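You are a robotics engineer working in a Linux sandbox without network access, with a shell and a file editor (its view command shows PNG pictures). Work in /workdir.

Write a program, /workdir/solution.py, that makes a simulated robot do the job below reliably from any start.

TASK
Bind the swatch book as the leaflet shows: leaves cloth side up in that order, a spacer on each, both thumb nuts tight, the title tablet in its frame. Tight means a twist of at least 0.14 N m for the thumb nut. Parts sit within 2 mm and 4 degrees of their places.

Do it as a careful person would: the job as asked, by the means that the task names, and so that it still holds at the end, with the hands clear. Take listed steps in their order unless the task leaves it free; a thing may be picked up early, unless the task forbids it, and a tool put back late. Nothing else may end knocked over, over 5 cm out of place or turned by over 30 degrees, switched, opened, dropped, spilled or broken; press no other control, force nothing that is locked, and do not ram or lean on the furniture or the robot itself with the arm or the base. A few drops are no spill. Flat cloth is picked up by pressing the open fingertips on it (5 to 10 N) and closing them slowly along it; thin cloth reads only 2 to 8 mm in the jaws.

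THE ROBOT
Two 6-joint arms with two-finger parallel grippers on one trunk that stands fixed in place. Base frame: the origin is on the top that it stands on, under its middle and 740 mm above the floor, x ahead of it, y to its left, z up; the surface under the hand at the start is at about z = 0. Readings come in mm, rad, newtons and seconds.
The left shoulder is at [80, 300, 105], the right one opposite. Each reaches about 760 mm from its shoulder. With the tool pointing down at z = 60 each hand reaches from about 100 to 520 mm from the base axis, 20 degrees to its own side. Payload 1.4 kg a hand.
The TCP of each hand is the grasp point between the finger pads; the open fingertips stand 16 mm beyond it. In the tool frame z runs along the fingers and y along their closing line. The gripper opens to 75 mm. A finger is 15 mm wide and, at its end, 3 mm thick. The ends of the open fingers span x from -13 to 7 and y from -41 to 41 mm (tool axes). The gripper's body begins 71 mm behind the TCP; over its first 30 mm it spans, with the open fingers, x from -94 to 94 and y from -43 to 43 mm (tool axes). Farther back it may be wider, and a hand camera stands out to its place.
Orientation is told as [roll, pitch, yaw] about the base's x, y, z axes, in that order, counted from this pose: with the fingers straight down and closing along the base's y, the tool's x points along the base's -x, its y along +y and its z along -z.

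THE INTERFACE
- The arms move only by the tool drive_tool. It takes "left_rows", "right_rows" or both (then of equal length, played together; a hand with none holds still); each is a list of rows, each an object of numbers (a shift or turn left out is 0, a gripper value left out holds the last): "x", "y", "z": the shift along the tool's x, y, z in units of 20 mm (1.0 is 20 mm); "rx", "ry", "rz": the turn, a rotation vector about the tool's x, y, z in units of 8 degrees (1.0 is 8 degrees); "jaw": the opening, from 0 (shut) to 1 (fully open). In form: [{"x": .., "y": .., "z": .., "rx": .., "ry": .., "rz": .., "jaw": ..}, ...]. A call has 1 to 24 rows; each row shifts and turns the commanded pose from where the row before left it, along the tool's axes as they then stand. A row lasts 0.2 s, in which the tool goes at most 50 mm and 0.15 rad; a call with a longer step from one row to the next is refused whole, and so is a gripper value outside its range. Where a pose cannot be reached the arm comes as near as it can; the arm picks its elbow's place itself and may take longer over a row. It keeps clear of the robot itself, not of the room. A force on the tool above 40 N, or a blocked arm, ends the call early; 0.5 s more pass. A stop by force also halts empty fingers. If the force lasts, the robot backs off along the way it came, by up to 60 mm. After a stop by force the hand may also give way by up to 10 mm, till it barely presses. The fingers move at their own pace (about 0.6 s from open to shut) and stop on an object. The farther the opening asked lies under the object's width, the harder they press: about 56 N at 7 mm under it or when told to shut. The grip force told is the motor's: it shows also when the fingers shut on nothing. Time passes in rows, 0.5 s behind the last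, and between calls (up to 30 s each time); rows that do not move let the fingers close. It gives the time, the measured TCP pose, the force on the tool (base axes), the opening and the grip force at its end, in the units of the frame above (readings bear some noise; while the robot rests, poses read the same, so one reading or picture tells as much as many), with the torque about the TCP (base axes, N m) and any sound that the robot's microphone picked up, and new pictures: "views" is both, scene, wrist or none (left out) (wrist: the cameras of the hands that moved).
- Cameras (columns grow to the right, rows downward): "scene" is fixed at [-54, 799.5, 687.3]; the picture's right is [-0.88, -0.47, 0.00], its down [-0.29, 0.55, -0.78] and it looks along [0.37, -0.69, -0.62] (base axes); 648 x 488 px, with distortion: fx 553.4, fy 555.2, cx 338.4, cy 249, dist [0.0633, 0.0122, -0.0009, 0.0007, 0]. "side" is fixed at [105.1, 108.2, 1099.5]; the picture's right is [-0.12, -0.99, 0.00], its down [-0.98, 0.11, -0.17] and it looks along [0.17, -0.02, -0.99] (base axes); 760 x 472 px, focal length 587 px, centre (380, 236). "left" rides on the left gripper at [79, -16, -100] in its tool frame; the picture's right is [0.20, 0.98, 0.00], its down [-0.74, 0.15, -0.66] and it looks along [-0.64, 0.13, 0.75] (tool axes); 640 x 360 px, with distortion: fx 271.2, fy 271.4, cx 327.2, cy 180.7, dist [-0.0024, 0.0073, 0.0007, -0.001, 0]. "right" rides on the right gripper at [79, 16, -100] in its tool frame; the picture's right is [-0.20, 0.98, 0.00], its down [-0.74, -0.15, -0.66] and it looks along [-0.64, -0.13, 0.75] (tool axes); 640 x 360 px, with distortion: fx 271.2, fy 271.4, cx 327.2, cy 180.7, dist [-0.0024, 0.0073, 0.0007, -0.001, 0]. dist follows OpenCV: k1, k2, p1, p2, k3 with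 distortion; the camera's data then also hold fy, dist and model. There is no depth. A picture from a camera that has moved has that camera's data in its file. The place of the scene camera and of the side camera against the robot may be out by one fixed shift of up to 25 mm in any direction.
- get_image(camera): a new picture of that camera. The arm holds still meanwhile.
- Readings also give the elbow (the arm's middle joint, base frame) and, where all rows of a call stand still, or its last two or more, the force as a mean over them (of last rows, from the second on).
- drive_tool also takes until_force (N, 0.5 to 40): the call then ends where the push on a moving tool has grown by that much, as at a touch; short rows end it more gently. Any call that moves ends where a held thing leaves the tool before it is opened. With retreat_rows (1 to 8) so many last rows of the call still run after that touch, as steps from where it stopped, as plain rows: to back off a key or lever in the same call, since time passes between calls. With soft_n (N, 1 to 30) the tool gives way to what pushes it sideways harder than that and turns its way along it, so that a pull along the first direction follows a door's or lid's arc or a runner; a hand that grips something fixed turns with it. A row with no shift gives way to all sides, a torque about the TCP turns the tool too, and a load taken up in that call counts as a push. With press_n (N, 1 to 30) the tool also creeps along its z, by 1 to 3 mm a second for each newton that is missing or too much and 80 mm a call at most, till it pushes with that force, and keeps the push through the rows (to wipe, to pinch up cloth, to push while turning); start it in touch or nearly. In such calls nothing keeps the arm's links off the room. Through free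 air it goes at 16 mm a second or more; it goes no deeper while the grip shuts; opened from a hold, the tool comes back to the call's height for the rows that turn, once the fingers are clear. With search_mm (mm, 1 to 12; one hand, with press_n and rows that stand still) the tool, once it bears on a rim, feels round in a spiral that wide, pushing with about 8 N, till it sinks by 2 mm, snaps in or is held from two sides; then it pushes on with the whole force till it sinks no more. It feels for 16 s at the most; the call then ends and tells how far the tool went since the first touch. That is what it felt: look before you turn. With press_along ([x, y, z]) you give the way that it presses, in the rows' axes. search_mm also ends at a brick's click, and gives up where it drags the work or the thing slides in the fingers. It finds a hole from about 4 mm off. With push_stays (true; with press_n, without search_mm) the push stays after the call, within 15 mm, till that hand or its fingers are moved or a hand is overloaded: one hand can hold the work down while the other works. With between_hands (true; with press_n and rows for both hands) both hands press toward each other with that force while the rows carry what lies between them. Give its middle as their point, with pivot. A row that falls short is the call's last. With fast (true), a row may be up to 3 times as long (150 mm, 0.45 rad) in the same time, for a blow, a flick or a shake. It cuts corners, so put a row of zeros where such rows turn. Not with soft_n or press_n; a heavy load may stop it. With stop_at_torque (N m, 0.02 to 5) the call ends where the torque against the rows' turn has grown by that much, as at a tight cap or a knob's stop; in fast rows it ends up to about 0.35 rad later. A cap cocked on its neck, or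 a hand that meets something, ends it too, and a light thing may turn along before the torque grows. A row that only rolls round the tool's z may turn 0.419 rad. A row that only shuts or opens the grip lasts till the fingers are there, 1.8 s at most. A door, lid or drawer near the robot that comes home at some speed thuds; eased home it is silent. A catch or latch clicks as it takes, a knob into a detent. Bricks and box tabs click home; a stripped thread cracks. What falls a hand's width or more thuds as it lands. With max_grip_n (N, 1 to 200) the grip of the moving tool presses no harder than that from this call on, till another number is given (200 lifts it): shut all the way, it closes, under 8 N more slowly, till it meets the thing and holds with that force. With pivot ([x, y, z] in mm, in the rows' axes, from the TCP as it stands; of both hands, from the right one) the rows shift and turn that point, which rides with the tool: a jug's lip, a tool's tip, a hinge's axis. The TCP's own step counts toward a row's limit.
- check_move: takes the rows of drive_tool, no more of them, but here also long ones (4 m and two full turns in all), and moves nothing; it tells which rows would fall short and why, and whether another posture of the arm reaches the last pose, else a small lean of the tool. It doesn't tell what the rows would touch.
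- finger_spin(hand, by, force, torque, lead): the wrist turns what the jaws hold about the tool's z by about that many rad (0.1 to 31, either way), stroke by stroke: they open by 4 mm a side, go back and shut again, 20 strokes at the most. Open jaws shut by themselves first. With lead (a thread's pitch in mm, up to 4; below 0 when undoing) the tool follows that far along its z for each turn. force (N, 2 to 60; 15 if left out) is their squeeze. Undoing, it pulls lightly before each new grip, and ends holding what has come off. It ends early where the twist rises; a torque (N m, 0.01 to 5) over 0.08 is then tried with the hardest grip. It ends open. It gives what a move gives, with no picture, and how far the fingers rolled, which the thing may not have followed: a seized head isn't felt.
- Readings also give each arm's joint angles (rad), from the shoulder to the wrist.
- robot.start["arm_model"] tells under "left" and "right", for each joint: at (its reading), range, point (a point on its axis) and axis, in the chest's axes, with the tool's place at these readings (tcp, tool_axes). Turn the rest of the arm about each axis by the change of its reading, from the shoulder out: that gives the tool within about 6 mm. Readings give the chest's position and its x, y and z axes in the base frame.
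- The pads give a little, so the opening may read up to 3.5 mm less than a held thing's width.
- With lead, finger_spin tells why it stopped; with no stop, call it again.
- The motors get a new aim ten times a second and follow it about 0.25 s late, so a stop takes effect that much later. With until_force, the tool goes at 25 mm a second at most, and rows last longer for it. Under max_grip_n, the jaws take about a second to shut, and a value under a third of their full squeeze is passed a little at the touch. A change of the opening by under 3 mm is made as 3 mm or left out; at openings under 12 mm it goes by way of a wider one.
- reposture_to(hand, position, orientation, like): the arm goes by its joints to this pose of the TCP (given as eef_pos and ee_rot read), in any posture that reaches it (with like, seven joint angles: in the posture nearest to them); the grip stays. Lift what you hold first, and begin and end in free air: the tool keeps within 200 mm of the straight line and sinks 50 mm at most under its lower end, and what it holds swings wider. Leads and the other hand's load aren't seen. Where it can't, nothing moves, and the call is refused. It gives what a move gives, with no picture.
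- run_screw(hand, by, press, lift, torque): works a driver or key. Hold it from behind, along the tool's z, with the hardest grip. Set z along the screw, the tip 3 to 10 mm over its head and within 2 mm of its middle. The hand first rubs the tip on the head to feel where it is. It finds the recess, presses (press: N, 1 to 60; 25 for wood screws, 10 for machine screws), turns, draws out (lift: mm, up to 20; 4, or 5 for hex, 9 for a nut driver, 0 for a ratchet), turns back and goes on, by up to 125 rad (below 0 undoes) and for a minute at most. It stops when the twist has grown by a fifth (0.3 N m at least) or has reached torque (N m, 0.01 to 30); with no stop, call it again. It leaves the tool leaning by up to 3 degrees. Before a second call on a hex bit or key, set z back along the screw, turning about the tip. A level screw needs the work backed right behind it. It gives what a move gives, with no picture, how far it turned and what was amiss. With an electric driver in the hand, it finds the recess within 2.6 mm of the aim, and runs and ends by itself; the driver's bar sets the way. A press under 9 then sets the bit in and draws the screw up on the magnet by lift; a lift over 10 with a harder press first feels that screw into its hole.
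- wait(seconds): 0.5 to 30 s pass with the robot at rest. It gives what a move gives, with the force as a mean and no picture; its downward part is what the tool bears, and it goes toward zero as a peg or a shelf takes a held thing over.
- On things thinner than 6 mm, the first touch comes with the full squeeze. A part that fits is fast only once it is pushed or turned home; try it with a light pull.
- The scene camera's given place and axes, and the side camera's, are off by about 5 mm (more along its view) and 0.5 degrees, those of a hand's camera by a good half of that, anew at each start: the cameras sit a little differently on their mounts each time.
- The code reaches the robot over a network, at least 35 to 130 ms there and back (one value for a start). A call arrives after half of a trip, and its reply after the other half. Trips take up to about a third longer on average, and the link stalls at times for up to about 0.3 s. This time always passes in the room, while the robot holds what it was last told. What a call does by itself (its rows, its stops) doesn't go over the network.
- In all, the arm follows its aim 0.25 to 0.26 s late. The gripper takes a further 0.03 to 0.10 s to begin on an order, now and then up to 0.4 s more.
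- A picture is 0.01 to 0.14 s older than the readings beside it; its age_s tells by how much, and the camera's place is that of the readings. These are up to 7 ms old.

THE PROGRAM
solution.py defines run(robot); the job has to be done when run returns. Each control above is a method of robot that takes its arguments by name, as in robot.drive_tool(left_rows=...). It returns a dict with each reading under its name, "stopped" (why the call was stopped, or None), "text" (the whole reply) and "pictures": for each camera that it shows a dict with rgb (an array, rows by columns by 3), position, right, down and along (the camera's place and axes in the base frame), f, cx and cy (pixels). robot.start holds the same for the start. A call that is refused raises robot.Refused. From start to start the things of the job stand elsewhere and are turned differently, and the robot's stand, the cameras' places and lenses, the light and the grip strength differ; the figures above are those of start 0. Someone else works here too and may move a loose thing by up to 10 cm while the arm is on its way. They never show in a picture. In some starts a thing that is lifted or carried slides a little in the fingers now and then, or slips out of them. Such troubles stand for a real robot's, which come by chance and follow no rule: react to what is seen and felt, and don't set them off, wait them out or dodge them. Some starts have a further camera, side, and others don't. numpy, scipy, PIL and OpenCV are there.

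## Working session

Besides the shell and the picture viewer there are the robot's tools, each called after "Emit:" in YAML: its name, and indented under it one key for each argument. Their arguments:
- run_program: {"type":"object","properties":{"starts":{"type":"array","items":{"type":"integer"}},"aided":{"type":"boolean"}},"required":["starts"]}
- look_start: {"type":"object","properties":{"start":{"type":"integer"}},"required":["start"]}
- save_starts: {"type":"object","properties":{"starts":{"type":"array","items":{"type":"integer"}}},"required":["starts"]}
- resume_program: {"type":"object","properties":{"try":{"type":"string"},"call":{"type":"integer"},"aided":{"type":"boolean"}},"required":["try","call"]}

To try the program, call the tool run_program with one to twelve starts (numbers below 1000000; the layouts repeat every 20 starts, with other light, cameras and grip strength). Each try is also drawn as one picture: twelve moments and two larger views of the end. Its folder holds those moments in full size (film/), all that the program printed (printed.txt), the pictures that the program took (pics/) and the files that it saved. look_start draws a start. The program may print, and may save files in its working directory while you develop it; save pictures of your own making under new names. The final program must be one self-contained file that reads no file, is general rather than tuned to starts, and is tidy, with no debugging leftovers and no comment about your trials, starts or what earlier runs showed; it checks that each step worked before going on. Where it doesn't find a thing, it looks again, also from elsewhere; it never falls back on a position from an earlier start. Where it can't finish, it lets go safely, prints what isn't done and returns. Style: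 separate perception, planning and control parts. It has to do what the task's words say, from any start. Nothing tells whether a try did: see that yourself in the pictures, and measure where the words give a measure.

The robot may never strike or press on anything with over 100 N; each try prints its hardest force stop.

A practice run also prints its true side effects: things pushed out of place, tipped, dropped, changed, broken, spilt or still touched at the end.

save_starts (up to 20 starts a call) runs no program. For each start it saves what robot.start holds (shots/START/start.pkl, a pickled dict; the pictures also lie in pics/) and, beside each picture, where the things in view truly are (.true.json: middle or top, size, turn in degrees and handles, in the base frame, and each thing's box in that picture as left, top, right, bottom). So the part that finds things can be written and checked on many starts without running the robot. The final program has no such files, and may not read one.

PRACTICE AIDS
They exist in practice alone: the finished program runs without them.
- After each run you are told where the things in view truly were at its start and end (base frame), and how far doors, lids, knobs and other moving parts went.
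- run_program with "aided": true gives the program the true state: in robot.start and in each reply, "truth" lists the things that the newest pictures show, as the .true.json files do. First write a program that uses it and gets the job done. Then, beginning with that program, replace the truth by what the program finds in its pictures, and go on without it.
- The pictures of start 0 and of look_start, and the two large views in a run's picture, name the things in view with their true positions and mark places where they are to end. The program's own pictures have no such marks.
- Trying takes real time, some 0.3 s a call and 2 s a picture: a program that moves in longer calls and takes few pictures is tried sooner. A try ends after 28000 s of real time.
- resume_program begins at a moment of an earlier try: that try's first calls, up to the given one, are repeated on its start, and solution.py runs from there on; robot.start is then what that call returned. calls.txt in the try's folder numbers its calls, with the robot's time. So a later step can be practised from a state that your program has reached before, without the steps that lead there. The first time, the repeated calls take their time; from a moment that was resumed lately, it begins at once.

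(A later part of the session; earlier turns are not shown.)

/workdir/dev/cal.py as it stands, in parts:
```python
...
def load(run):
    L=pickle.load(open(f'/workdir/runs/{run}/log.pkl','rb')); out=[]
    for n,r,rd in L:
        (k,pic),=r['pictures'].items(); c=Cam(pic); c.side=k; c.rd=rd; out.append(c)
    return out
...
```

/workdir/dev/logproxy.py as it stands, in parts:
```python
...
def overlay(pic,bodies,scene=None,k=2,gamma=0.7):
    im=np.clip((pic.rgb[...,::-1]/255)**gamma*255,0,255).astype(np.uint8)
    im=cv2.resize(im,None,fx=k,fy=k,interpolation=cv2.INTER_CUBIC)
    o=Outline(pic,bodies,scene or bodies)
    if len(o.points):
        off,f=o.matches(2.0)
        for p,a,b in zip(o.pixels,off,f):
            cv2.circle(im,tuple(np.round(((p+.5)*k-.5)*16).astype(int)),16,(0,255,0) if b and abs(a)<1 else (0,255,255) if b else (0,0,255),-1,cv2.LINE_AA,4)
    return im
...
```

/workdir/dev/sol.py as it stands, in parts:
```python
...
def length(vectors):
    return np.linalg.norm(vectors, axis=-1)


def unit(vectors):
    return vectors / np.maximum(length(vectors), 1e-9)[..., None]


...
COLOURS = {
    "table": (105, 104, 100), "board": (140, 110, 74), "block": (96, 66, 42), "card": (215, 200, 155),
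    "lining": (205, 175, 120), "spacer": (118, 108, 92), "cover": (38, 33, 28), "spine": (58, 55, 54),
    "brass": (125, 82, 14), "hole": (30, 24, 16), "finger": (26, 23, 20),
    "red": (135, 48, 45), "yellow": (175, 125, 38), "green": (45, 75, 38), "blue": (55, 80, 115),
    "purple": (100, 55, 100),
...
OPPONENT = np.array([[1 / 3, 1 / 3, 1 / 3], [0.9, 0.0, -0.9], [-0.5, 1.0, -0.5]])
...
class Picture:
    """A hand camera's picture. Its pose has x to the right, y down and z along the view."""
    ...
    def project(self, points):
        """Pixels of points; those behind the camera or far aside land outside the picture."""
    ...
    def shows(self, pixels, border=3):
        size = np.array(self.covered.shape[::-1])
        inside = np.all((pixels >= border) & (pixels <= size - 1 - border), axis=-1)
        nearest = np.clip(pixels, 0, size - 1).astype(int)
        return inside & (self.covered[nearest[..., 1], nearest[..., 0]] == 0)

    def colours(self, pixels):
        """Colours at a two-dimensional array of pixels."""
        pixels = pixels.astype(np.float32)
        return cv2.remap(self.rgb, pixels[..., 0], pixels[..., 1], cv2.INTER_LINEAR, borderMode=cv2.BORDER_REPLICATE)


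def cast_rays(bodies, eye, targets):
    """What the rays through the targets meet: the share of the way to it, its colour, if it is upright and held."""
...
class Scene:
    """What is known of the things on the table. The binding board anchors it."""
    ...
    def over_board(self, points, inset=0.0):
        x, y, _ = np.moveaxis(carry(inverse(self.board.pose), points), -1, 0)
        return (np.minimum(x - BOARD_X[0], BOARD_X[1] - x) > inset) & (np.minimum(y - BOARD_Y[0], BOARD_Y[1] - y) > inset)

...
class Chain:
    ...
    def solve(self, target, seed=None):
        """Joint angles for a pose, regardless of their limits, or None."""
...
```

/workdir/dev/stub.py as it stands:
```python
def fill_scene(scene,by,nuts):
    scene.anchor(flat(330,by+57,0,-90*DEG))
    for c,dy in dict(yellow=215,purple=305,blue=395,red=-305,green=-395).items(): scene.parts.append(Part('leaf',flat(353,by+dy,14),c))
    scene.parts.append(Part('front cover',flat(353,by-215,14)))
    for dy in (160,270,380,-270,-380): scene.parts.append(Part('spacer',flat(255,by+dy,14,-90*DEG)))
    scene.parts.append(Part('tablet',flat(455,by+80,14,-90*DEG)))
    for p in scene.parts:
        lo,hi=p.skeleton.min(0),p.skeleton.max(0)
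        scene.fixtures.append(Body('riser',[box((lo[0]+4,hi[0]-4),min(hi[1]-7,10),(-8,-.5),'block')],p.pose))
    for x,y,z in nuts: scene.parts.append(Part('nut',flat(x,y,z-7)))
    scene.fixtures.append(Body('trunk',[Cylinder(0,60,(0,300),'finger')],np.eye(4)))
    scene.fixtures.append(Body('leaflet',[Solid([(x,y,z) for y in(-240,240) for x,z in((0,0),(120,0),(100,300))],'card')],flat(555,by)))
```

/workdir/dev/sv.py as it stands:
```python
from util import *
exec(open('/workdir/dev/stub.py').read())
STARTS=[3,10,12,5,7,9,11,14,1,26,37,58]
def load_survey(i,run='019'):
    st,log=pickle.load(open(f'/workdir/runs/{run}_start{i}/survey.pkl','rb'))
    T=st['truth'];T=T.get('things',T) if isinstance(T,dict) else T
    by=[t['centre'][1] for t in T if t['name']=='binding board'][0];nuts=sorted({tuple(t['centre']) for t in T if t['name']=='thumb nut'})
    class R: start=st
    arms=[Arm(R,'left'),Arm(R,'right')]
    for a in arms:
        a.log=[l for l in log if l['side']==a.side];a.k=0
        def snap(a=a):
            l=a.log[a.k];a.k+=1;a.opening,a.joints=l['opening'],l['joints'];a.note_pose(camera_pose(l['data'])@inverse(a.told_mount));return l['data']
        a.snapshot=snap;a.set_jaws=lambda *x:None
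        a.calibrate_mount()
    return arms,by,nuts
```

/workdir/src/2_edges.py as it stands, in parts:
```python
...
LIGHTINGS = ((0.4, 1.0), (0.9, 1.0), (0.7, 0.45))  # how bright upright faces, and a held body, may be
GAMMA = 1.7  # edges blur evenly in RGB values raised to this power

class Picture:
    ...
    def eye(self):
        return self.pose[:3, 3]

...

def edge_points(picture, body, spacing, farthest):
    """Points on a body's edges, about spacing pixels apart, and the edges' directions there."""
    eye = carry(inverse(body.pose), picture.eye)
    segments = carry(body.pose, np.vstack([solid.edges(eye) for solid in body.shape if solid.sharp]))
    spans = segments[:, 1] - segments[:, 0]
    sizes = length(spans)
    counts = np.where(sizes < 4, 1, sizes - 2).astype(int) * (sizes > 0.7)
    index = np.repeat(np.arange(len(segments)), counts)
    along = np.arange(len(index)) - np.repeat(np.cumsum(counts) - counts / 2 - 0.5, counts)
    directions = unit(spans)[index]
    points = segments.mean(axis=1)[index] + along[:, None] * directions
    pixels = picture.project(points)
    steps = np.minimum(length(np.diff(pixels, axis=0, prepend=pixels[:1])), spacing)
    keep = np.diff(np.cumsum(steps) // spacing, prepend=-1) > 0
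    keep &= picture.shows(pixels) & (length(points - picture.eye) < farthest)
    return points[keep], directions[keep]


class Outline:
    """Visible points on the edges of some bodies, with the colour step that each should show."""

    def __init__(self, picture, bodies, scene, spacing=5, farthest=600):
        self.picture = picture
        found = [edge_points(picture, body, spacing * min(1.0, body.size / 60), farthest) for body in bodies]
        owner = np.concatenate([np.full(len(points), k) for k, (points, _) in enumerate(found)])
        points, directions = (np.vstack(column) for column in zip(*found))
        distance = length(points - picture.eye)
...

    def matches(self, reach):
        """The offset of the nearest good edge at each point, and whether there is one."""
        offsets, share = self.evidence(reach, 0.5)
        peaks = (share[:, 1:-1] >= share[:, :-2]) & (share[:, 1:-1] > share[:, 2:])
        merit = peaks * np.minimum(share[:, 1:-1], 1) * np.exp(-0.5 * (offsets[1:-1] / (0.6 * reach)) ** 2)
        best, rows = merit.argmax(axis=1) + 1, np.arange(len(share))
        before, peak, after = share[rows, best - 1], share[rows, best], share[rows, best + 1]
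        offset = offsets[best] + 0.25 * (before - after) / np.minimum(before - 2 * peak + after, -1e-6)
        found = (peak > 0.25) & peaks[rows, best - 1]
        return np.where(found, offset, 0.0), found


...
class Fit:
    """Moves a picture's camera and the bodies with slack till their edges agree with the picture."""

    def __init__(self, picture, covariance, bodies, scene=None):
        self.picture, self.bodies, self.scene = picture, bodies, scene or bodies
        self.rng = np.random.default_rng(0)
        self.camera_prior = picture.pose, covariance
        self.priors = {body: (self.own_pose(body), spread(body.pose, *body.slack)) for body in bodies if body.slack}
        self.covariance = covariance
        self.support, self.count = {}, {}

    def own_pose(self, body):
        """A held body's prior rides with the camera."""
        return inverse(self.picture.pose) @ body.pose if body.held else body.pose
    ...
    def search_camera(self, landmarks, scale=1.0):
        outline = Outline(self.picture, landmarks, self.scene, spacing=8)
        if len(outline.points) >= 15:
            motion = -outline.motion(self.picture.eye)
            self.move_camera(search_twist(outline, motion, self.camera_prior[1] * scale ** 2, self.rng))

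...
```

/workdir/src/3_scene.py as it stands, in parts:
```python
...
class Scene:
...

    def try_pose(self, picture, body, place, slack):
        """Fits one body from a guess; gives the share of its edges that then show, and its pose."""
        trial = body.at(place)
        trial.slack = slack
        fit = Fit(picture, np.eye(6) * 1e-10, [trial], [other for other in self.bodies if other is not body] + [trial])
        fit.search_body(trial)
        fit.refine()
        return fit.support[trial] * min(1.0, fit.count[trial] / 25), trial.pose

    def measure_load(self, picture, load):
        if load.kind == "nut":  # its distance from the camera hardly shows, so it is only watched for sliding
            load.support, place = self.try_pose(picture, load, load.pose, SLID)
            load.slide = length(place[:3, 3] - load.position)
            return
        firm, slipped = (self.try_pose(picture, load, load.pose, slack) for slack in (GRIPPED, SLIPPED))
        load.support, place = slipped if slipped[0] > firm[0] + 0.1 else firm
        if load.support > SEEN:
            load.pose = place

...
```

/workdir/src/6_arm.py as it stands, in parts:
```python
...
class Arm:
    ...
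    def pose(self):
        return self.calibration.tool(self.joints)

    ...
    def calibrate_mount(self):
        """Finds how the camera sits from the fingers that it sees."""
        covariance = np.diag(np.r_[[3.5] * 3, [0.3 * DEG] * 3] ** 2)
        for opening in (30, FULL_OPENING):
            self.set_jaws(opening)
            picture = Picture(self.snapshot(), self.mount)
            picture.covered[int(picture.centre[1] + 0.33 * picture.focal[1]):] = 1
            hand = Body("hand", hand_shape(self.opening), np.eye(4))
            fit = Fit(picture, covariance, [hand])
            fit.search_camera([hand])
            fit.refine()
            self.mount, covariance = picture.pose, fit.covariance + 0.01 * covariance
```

```bash
cd /workdir && cat > dev/v3.py <<'E'
from sv import *
out=pickle.load(open('/workdir/v/svcal.pkl','rb'))
S={};names={v:k for k,v in COLOURS.items()}
for i,(by,nuts,pics) in out.items():
    sc=Scene();fill_scene(sc,by,nuts)
    for side,k,place,cov,data in pics:
        if k in(5,6): continue
        p=Picture(data,place);p.covered=cov
        g=np.stack(np.meshgrid(np.arange(150,545,4.),np.arange(-560,600,4.),indexing='ij'),-1);g=np.dstack([g,np.full(g.shape[:2],13.)])
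        px=p.project(g);ok=p.shows(px)&(length(g-p.eye)<520);col=p.colours(px)
        way,c,up,_=cast_rays(sc.bodies,p.eye,g[ok]);L=np.log(col[ok]+8)
        b=np.median(L[np.all(c==COLOURS['board'],1)],0);b2=np.median(L[sc.over_board(g[ok])],0)
        S.setdefault('bias',[]).append(OPPONENT@(b2-b));S.setdefault('abs',[]).append(OPPONENT@b)
        for v,n in names.items():
            m=np.all(c==v,1)&~up
            if m.sum()>(12 if n=='brass' else 40): S.setdefault(n,[]).append(OPPONENT@(np.median(L[m],0)-b));S.setdefault(n+'~',[]).append(np.median(np.abs((L[m]-np.median(L[m],0))@OPPONENT.T),0)*1.48)
for n,v in S.items():
    if '~' in n: continue
    v=np.array(v);print('%8s'%n,len(v),'med',np.median(v,0),'lo',np.percentile(v,3,0),'hi',np.percentile(v,97,0),'within',np.median(S.get(n+'~',[[0]*3]),0),'model',OPPONENT@(np.log(np.add(COLOURS[n],8))-np.log(np.add(COLOURS['board'],8))) if n in COLOURS else '')
E
cd dev && time python v3.py
```

```text
    bias 168 med [ 0.01 -0.04 -0.01] lo [-0.21 -0.1  -0.04] hi [0.08 0.03 0.01] within [0. 0. 0.] model 
     abs 168 med [4.65 0.41 0.08] lo [4.36 0.28 0.05] hi [4.99 0.53 0.1 ] within [0. 0. 0.] model 
   table 168 med [ 0.13 -0.37 -0.05] lo [-0.31 -0.4  -0.06] hi [ 0.47 -0.33 -0.04] within [0.1  0.01 0.01] model [-0.02 -0.49 -0.05]
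   board 168 med [0. 0. 0.] lo [ 0. -0. -0.] hi [0.01 0.   0.  ] within [0.17 0.03 0.01] model [0. 0. 0.]
   block 82 med [-0.39  0.17 -0.02] lo [-0.59  0.04 -0.05] hi [-0.11  0.22 -0.01] within [0.13 0.06 0.02] model [-0.44  0.13 -0.04]
    card 168 med [ 0.62 -0.2  -0.01] lo [ 0.12 -0.28 -0.02] hi [ 0.88 -0.12  0.01] within [0.1  0.02 0.01] model [ 0.55 -0.25  0.02]
  lining 82 med [ 0.41 -0.06  0.01] lo [ 0.23 -0.12 -0.  ] hi [ 0.57 -0.02  0.02] within [0.05 0.02 0.01] model [ 0.42 -0.07  0.03]
   cover 110 med [-0.77  0.09  0.04] lo [-1.27 -0.14 -0.02] hi [-0.37  0.22  0.08] within [0.56 0.28 0.07] model [-1.02 -0.31 -0.06]
   spine 93 med [-0.66 -0.3  -0.06] lo [-1.26 -0.36 -0.08] hi [-0.34 -0.17 -0.03] within [0.09 0.08 0.02] model [-0.57 -0.48 -0.08]
   brass 133 med [-0.75  0.96  0.35] lo [-1.08  0.71  0.25] hi [-0.04  1.1   0.41] within [0.17 0.26 0.12] model [-0.56  1.09  0.44]
  yellow 74 med [0.05 0.62 0.25] lo [-0.17  0.33  0.14] hi [0.31 0.85 0.35] within [0.08 0.07 0.03] model [-0.08  0.71  0.3 ]
    blue 73 med [ 0.05 -0.83 -0.14] lo [-0.31 -1.09 -0.15] hi [ 0.3  -0.73 -0.12] within [0.03 0.04 0.01] model [-0.25 -1.13 -0.07]
  purple 76 med [-0.09 -0.45 -0.42] lo [-0.35 -0.49 -0.52] hi [ 0.21 -0.41 -0.31] within [0.05 0.01 0.03] model [-0.22 -0.53 -0.61]
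  spacer 105 med [ 0.08 -0.25 -0.04] lo [-0.32 -0.28 -0.05] hi [ 0.31 -0.22 -0.03] within [0.1  0.01 0.01] model [ 0.01 -0.32 -0.04]
     red 69 med [-0.53  0.36 -0.42] lo [-1.1   0.13 -0.54] hi [-0.15  0.51 -0.31] within [0.11 0.05 0.04] model [-0.41  0.36 -0.51]
   green 77 med [-0.43 -0.32  0.27] lo [-1.07 -0.35  0.17] hi [-0.17 -0.26  0.39] within [0.07 0.02 0.03] model [-0.65 -0.4   0.45]
real	0m16.691s
user	0m30.334s
sys	0m2.189s
```

```bash
cd /workdir && python - <<'E'
p='src/2_edges.py';s=open(p).read()
old=s[s.index("class Outline:"):s.index("    def matches(self")]
new='''def visible_edges(picture, bodies, scene, spacing):
    """For points on the edges that should show: where they are, whose they are, their colour steps under each
    lighting, their pixels, the normals there, and how many pixels a shift moves them along these."""
    found = [edge_points(picture, body, spacing * min(1.0, body.size / 60)) for body in bodies]
    owner = np.concatenate([np.full(len(points), k) for k, (points, _) in enumerate(found)])
    points, directions = (np.vstack(column) for column in zip(*found))
    distance = length(points - picture.eye)
    aside = unit(np.cross(points - picture.eye, directions)) * (0.8 * distance / picture.focal[0])[:, None]
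    met = cast_rays(scene, picture.eye, np.vstack([points, points + aside, points - aside]))
    way, colour, upright, held = (value.reshape(3, len(points), *value.shape[1:]) for value in met)
    steps = []
    for side_light, hand_light in LIGHTINGS:
        _, ahead, behind = colour * (np.where(upright, side_light, 1.0) * np.where(held, hand_light, 1.0))[..., None]
        steps.append((ahead - behind) / ((ahead + behind) / 2 + 8) @ OPPONENT.T)
    steps = np.stack(steps, axis=1)
    mirrored = np.all(colour[1:] == COLOURS["brass"], axis=(0, 2))  # brass on brass shows only reflections
    keep = ((1 - way[0]) * distance < 0.15) & (length(steps).max(axis=1) > 0.12) & ~mirrored
    points = points[keep]
    pixels = picture.project(points)
    slopes = np.stack([picture.project(points + 0.01 * axis) - pixels for axis in np.eye(3)], axis=1) / 0.01
    normals = unit(np.einsum("nij,ni->nj", slopes, directions[keep]))[:, ::-1] * (-1, 1)
    normals *= np.sign(np.einsum("nij,ni,nj->n", slopes, aside[keep], normals))[:, None]
    return points, owner[keep], steps[keep], pixels, normals, np.einsum("nij,nj->ni", slopes, normals)


class Outline:
    """The edges of some bodies as they should show in some pictures."""

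    def __init__(self, pictures, bodies, scene, spacing=5):
        views = [visible_edges(picture, bodies, scene, spacing) for picture in pictures]
        self.views = [(picture, *view[3:5]) for picture, view in zip(pictures, views) if len(view[0])]
        self.points, self.owner, self.steps, self.pixels, _, self.gains = map(np.concatenate, zip(*views))
        self.sure = length(self.steps).min(axis=1) > 0.15

    def motion(self, origin):
        """How far each point moves across its edge, in pixels, for a twist about origin."""
        return np.hstack([self.gains, np.cross(self.points - origin, self.gains)])

    def evidence(self, reach, step):
        """Offsets across the edges, and how much of the expected colour step is seen at each."""
        offsets = np.arange(-reach - 3, reach + 3 + step / 2, step)
        profiles, shown = [], []
        for picture, pixels, normals in self.views:
            line = pixels[:, None] + offsets[:, None] * normals[:, None]
            tangents = normals[:, None, ::-1] * (1, -1)
            profiles.append(np.mean([picture.colours(line + k * tangents) for k in (-2, -1, 0, 1, 2)], axis=0))
            shown.append(picture.shows(line, border=1))
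        profile = (np.concatenate(profiles) + 8) ** GAMMA
        slope = gaussian_filter1d(profile, 0.7 / step, axis=1, order=1) / step / GAMMA
        seen = slope / gaussian_filter1d(profile, 3 / step, axis=1) @ OPPONENT.T / 0.36
        sizes = np.maximum(length(self.steps), 0.25)
        share = (np.einsum("nsc,nhc->nsh", seen, unit(self.steps)) / np.minimum(sizes, 0.8)[:, None]).max(axis=2)
        keep = np.abs(offsets) <= reach + 1e-6
        return offsets[keep], (share * np.concatenate(shown))[:, keep]

'''
s=s.replace(old,new)
s=s.replace("def edge_points(picture, body, spacing, farthest):","def edge_points(picture, body, spacing):").replace("< farthest)","< FARTHEST)")
s=s.replace("GAMMA = 1.7 ","FARTHEST = 600.0  # edges beyond this distance are not used\nGAMMA = 1.7 ")
s=s.replace('''    """Moves a picture's camera and the bodies with slack till their edges agree with the picture."""

    def __init__(self, picture, covariance, bodies, scene=None):
        self.picture, self.bodies, self.scene = picture, bodies, scene or bodies
''','''    """Moves the bodies with slack, and the camera of the first picture, till the edges agree with the pictures."""

    def __init__(self, pictures, covariance, bodies, scene=None):
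        self.pictures, self.picture, self.bodies, self.scene = pictures, pictures[0], bodies, scene or bodies
''').replace("self.camera_prior = picture.pose, covariance","self.camera_prior = self.picture.pose, covariance").replace("Outline(self.picture,","Outline(self.pictures,")
open(p,'w').write(s)
p='src/3_scene.py';s=open(p).read()
s=s.replace("Fit(picture, covariance","Fit([picture], covariance").replace("def try_pose(self, picture,","def try_pose(self, pictures,").replace("Fit(picture, np.eye","Fit(pictures, np.eye").replace("self.try_pose(picture,","self.try_pose([picture],")
open(p,'w').write(s)
p='src/6_arm.py';s=open(p).read()
s=s.replace("Fit(picture, covariance","Fit([picture], covariance");open(p,'w').write(s)
for p in('dev/util.py','dev/logproxy.py'):
    s=open(p).read().replace("Outline(pic,","Outline([pic],");open(p,'w').write(s)
E
python build.py; cat > dev/v4.py <<'E'
from sv import *
out=pickle.load(open('/workdir/v/svcal.pkl','rb'))
def pic(i,side,k):
    s,k,place,cov,data=[p for p in out[i][2] if p[0]==side and p[1]==k][0];p=Picture(data,place);p.covered=cov;return p
def ray(p,px):
    u=cv2.undistortPoints(np.array([[px]],float),np.array([[p.focal[0],0,p.centre[0]],[0,p.focal[1],p.centre[1]],[0,0,1]]),p.distortion)[0,0]
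    return p.eye,unit(p.pose[:3,:3]@np.r_[u,1])
def tri(rs):
    A=sum(np.eye(3)-np.outer(d,d) for e,d in rs);b=sum((np.eye(3)-np.outer(d,d))@e for e,d in rs);x=np.linalg.solve(A,b)
    return x,[round(length(np.cross(x-e,d)),1) for e,d in rs]
L6,R6,L5=pic(3,'left',6),pic(3,'right',6),pic(3,'left',5)
a=lambda x,y:(489.5-(x+.5)/2.4,289.5-(y+.5)/2.4);b=lambda x,y:(489.5-(x-792+.5)/2.4,309.5-(y+.5)/2.4)
print('foot right',tri([ray(L6,a(752,582)),ray(R6,b(1338,534))]))
print('foot left',tri([ray(L6,a(83,437)),ray(L5,(1762-1280,438-360))]))
e,d=ray(R6,b(1323,6));print(e,d)
print('grid corner 12/above',tri([ray(L6,a(744,417)),ray(R6,b(1313,353))]))
print('title K',tri([ray(L6,a(481,114)),ray(R6,b(1000,80))]))
print('cloth4',tri([ray(L6,a(523,198)),ray(R6,b(1058,157))]))
print('cloth10',tri([ray(L6,a(508,312)),ray(R6,b(1054,295))]))
E
cd dev; python v4.py
```

```text
foot right (array([ 545.05, -158.02,    4.38]), [np.float64(6.3), np.float64(6.3)])
foot left (array([563.12, 266.56,  -4.43]), [np.float64(0.8), np.float64(0.8)])
[208.57 -47.51 234.67] [ 0.93 -0.33  0.16]
grid corner 12/above (array([ 712.57, -202.99,   49.3 ]), [np.float64(3.9), np.float64(3.9)])
title K (array([656.96,  26.81, 264.84]), [np.float64(27.0), np.float64(27.0)])
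cloth4 (array([635.44,  -7.23, 214.56]), [np.float64(24.2), np.float64(24.2)])
cloth10 (array([616.49,  -2.02, 135.87]), [np.float64(15.2), np.float64(15.2)])
```

```bash
cd /workdir && ls && ls src dev && wc -l src/*.py && cat build.py && cat src/0_geometry.py src/1_shapes.py
```

```text
build.py
dev
pics
runs
shots
solution.py
src
start0
tab.py
v
dev:
C0.pkl
C1.pkl
ba.py
base.py
cal.py
cfg.py
f1.py
fit0.py
grid.py
h1.py
kin0.py
logproxy.py
n1.py
n2.py
shapeba.py
sol.py
stub.py
sv.py
t1.py
t2.py
t3.py
t4.py
t5.py
t6.py
u1.py
u2.py
u3.py
u4.py
util.py
v1.py
v2.py
v3.py
v4.py
x1.py
x2.py
x3.py
x4.py
x5.py
x6.py
x7.py

src:
0_geometry.py
1_shapes.py
2_edges.py
3_scene.py
4_kinematics.py
5_planner.py
6_arm.py
7_handling.py
  103 src/0_geometry.py
  179 src/1_shapes.py
  250 src/2_edges.py
   89 src/3_scene.py
  106 src/4_kinematics.py
  151 src/5_planner.py
  159 src/6_arm.py
  141 src/7_handling.py
 1178 total
import glob,sys
src=''.join(open(f).read() for f in sorted(glob.glob('/workdir/src/[0-9]*.py')))
open('/workdir/dev/sol.py','w').write(src)
if len(sys.argv)>1:
    extra='' if sys.argv[1]=='final' else ''.join('\n\n'+open(f).read() for f in sys.argv[1:])
    open('/workdir/solution.py','w').write(src+extra)
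"""Binds the swatch book: leaves and spacers in the leaflet's order, front cover, thumb nuts, title tablet.

Perception fits edge models of the parts to the pictures of the hand cameras; every fit also tells where the
camera truly is, which calibrates the arms. Planning chooses grips, views and hand-over spots. Control moves
the arms and checks each step. Lengths are in mm and angles in rad; poses are 4 x 4 matrices.
"""
import copy
import functools
import itertools

import cv2
import numpy as np
from scipy.ndimage import gaussian_filter1d
from scipy.spatial import ConvexHull
from scipy.spatial.transform import Rotation


class Trouble(Exception):
    """A step did not work."""


class Lost(Trouble):
    """A part is not where it was thought to be."""

    def __init__(self, part, why):
        super().__init__(f"the {part.name} {why}")
        part.found = False


# ======================================================================================================
# Geometry
# ======================================================================================================

DEG = np.pi / 180
UP = np.array([0.0, 0.0, 1.0])
FINGERS_DOWN = np.diag([-1.0, 1.0, -1.0])


def pose(rotation=np.eye(3), position=(0, 0, 0)):
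    matrix = np.eye(4)
    matrix[:3, :3], matrix[:3, 3] = rotation, position
    return matrix


def turn(vector):
    return cv2.Rodrigues(np.array(vector, float))[0]


def turn_vector(rotation):
    return Rotation.from_matrix(rotation).as_rotvec()


def flat(x=0.0, y=0.0, z=0.0, yaw=0.0):
    """The pose of something that lies level."""
    return pose(turn(UP * yaw), (x, y, z))


def tool_pose(position, yaw, lean=0.0):
    """Fingers down, the camera looking along yaw; lean swings the fingertips that way."""
    return pose(turn(UP * yaw) @ turn([0, -lean, 0]) @ FINGERS_DOWN, position)


def inverse(frame):
    return pose(frame[:3, :3].T, -frame[:3, :3].T @ frame[:3, 3])


def carry(frame, points):
    return np.asarray(points, float) @ frame[:3, :3].T + frame[:3, 3]


def shifted(frame, shift):
    return pose(frame[:3, :3], frame[:3, 3] + shift)


def nudged(frame, twist):
    """The frame shifted by twist[:3] and turned about its own origin by twist[3:], both in outer axes."""
    return pose(turn(twist[3:]) @ frame[:3, :3], frame[:3, 3] + twist[:3])


def twist_between(start, end):
    return np.r_[end[:3, 3] - start[:3, 3], turn_vector(end[:3, :3] @ start[:3, :3].T)]


def heading(frame):
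    return np.arctan2(frame[1, 0], frame[0, 0])


def wrapped(angle):
    return (angle + np.pi) % (2 * np.pi) - np.pi


def length(vectors):
    return np.linalg.norm(vectors, axis=-1)


def unit(vectors):
    return vectors / np.maximum(length(vectors), 1e-9)[..., None]


def spread(frame, shifts, degrees):
    """The covariance, in outer axes, of a twist with these deviations along the frame's own axes."""
    axes = np.kron(np.eye(2), frame[:3, :3])
    return axes @ np.diag(np.r_[shifts, np.multiply(degrees, DEG)] ** 2) @ axes.T


# ======================================================================================================
# Perception: what the things look like
# ======================================================================================================

# Typical RGB values of upward faces; only their ratios are used.
COLOURS = {
    "table": (105, 104, 100), "board": (140, 110, 74), "block": (96, 66, 42), "card": (215, 200, 155),
    "lining": (205, 175, 120), "spacer": (118, 108, 92), "cover": (38, 33, 28), "spine": (58, 55, 54),
    "brass": (125, 82, 14), "hole": (30, 24, 16), "finger": (26, 23, 20),
    "red": (135, 48, 45), "yellow": (175, 125, 38), "green": (45, 75, 38), "blue": (55, 80, 115),
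    "purple": (100, 55, 100),
}
CLOTHS = ("red", "yellow", "green", "blue", "purple")

BOARD_TOP = 6.0
RISER_TOP = 14.0
BOARD_X, BOARD_Y = (-393.0, 507.0), (-124.9, 204.9)  # in the book's frame
POSTS = (-24.0, 24.0)  # along the book, whose origin lies midway between them
POST_TOP = 44.0  # over the back cover's underside
FRAME_MIDDLE = 100.7
NUT_HEIGHT = 14.0
FINGERTIP = 16.0  # beyond the TCP
FULL_OPENING = 75.0


def ring(x, y, z, radius, count=16):
    angles = np.arange(count) * 2 * np.pi / count
    return np.c_[x + radius * np.cos(angles), y + radius * np.sin(angles), np.full(count, z)]


def closed(points):
    return np.stack([points, np.roll(points, -1, axis=0)], axis=1)


class Solid:
    """A convex piece of one colour. It hides what is behind it and, if sharp, offers its edges."""

    def __init__(self, corners, colour, sharp=True):
        self.corners, self.colour, self.sharp = np.array(corners, float), colour, sharp
        self.planes = np.unique(ConvexHull(self.corners).equations.round(6), axis=0)
        on_plane = np.abs(self.corners @ self.planes[:, :3].T + self.planes[:, 3]) < 1e-3
        pairs = [pair for pair in itertools.combinations(range(len(self.corners)), 2)
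                 if (on_plane[pair[0]] & on_plane[pair[1]]).sum() == 2]
        self.segments = self.corners[np.array(pairs)]

    def edges(self, eye):
        return self.segments

    def skeleton(self):
        """Points along the edges, at most 8 mm apart."""
        points = [np.linspace(start, end, int(length(end - start) / 8) + 2) for start, end in self.segments]
        return np.unique(np.vstack(points).round(3), axis=0)


class Cylinder(Solid):
    def __init__(self, x, radius, heights, colour):
        self.middle, self.radius, self.heights = np.array([x, 0.0, 0.0]), radius, heights
        self.rims = [ring(x, 0, z, radius, max(24, int(5 * radius))) for z in heights]
        super().__init__(np.vstack([ring(x, 0, z, radius, 24) for z in heights]), colour)

    def edges(self, eye):
        towards = (eye - self.middle)[:2]
        aside = np.arccos(min(1.0, self.radius / length(towards)))
        angles = np.arctan2(towards[1], towards[0]) + np.array([aside, -aside])
        flanks = [[self.middle + (self.radius * np.cos(a), self.radius * np.sin(a), z) for z in self.heights]
                  for a in angles]
        return np.vstack([flanks] + [closed(rim) for rim in self.rims])

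    def skeleton(self):
        count = int((self.heights[1] - self.heights[0]) / 8) + 2
        return np.vstack([ring(self.middle[0], 0, z, self.radius, 12) for z in np.linspace(*self.heights, count)])


def box(xs, ys, zs, colour, sharp=True):
    """A half width may stand for ys."""
    ys = (-ys, ys) if np.isscalar(ys) else ys
    return Solid(list(itertools.product(xs, ys, zs)), colour, sharp)


def holes(top):
    return [Cylinder(x, 3.45, (top - 0.1, top + 0.02), "hole") for x in POSTS]


def board_shape():
    shape = [box(BOARD_X, BOARD_Y, (0, BOARD_TOP), "board")]
    shape += [box(xs, ys, (BOARD_TOP, 9.5), "block")
              for xs in ((-23, 17.2), (97.1, 137)) for ys in ((28.7, 40.6), (-40.6, -28.7))]
    return shape + [box(xs, 20, (BOARD_TOP, 9.5), "block") for xs in ((-50.6, -38.7), (156.8, 168.6))]


def back_cover_shape():
    return [box((-37.9, 155.9), 27.85, (0, 4.4), "cover"), box((-34.2, 152.3), 25.15, (4.4, 4.5), "lining"),
            *[Cylinder(x, 2.9, (4.4, POST_TOP - 1), "brass") for x in POSTS]]


def leaf_shape(cloth):
    return [box((-38, 152), 27, (0, 2.5), "card"), box((53.3, 150.6), 25.5, (2.5, 5.5), cloth), *holes(2.5)]


def spacer_shape():
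    return [box((-38, 38), 26.9, (0, 3), "spacer"), *holes(3)]


def front_cover_shape():
    bars = [((-34.6, 34.6), (11.6, 13.6)), ((-34.6, 34.6), (-13.6, -11.6)), ((-34.6, -32.6), 11.6),
            ((32.6, 34.6), 11.6)]
    return [box((-37.9, 38.5), 27.85, (0, 4.2), "spine"), box((38.5, 155.9), 27.85, (0, 4.2), "cover"),
            box((-35.6, 35.6), 14, (4.2, 5), "brass"), *holes(5),
            *[box(np.add(xs, FRAME_MIDDLE), ys, (4.2, 7.2), "brass") for xs, ys in bars]]


def tablet_shape():
    return [box((-32, 32), 11, (0, 5), "card")]


def nut_shape():
    return [Cylinder(0, 6.4, (0, 5.7), "brass"), Cylinder(0, 10.8, (5.7, NUT_HEIGHT), "brass")]


# Sections of the finger on the tool's +y side with the jaws shut, from its tip up: z, then the x of its back
# and the y of its pad and of its outside. Its front, which faces the camera, lies at x = 6.9.
FINGER_SECTIONS = ((16.0, -5.2, -0.1, 2.7), (-10.4, -28.1, 0.7, 7.45), (-45.3, -59.4, 3.3, 21.85))


def hand_shape(opening):
    shape = [box((-20, 12), 42, (-90, -63), "finger", sharp=False)]
    for side in (1, -1):
        sections = [(np.array([(6.9, pad, z), (6.9, outside, z), (back, pad, z), (back, pad + 2.8, z)])
                     + (0, opening / 2, 0)) * (1, side, 1) for z, back, pad, outside in FINGER_SECTIONS]
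        shape += [Solid(np.vstack(sections[k:k + 2]), "finger") for k in (0, 1)]
        shape.append(box((-60, 7), side * (opening / 2 + np.array([3, 24])), (-72, -45.3), "finger", sharp=False))
    return shape


class Body:
    """A rigid thing. slack holds how far it may be from its pose: mm along, and degrees about, its own axes."""

    def __init__(self, name, shape, place, slack=None):
        self.name, self.shape, self.pose, self.slack = name, shape, place, slack
        self.held = False
        self.skeleton = np.vstack([solid.skeleton() for solid in shape])
        self.size = np.ptp(self.skeleton, axis=0).max()

    @property
    def position(self):
        return self.pose[:3, 3]

    def points(self):
        return carry(self.pose, self.skeleton)

    def distance(self, points):
        """A lower bound of each point's distance from the body; negative inside."""
        local = carry(inverse(self.pose), points)
        return np.min([(local @ solid.planes[:, :3].T + solid.planes[:, 3]).max(axis=-1) for solid in self.shape], axis=0)

    def at(self, place):
        """A copy at another place."""
        other = copy.copy(self)
        other.pose = place
        return other


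class Part(Body):
    """A loose part. Its origin lies on its underside: between its holes, or else at its middle."""

    RESTING = ((1.0, 1.0, 0.15), (0.15, 0.15, 0.5))
    #        kind: how wide it is across the fingers, and how much it adds to the pile at the posts
    SIZES = {"leaf": (54, 2.5), "spacer": (54, 3.0), "front cover": (56, 5.0), "tablet": (22, 0), "nut": (22, 0)}

    def __init__(self, kind, place, cloth=None):
        shapes = {"leaf": lambda: leaf_shape(cloth), "spacer": spacer_shape, "front cover": front_cover_shape,
                  "tablet": tablet_shape, "nut": nut_shape}
        super().__init__(f"{cloth} leaf" if cloth else kind, shapes[kind](), place, self.RESTING)
        self.kind, self.cloth = kind, cloth
        self.width, self.thickness = self.SIZES[kind]
        self.middle = (self.skeleton.min(axis=0) + self.skeleton.max(axis=0)) / 2
        self.found, self.fitted = True, False
```

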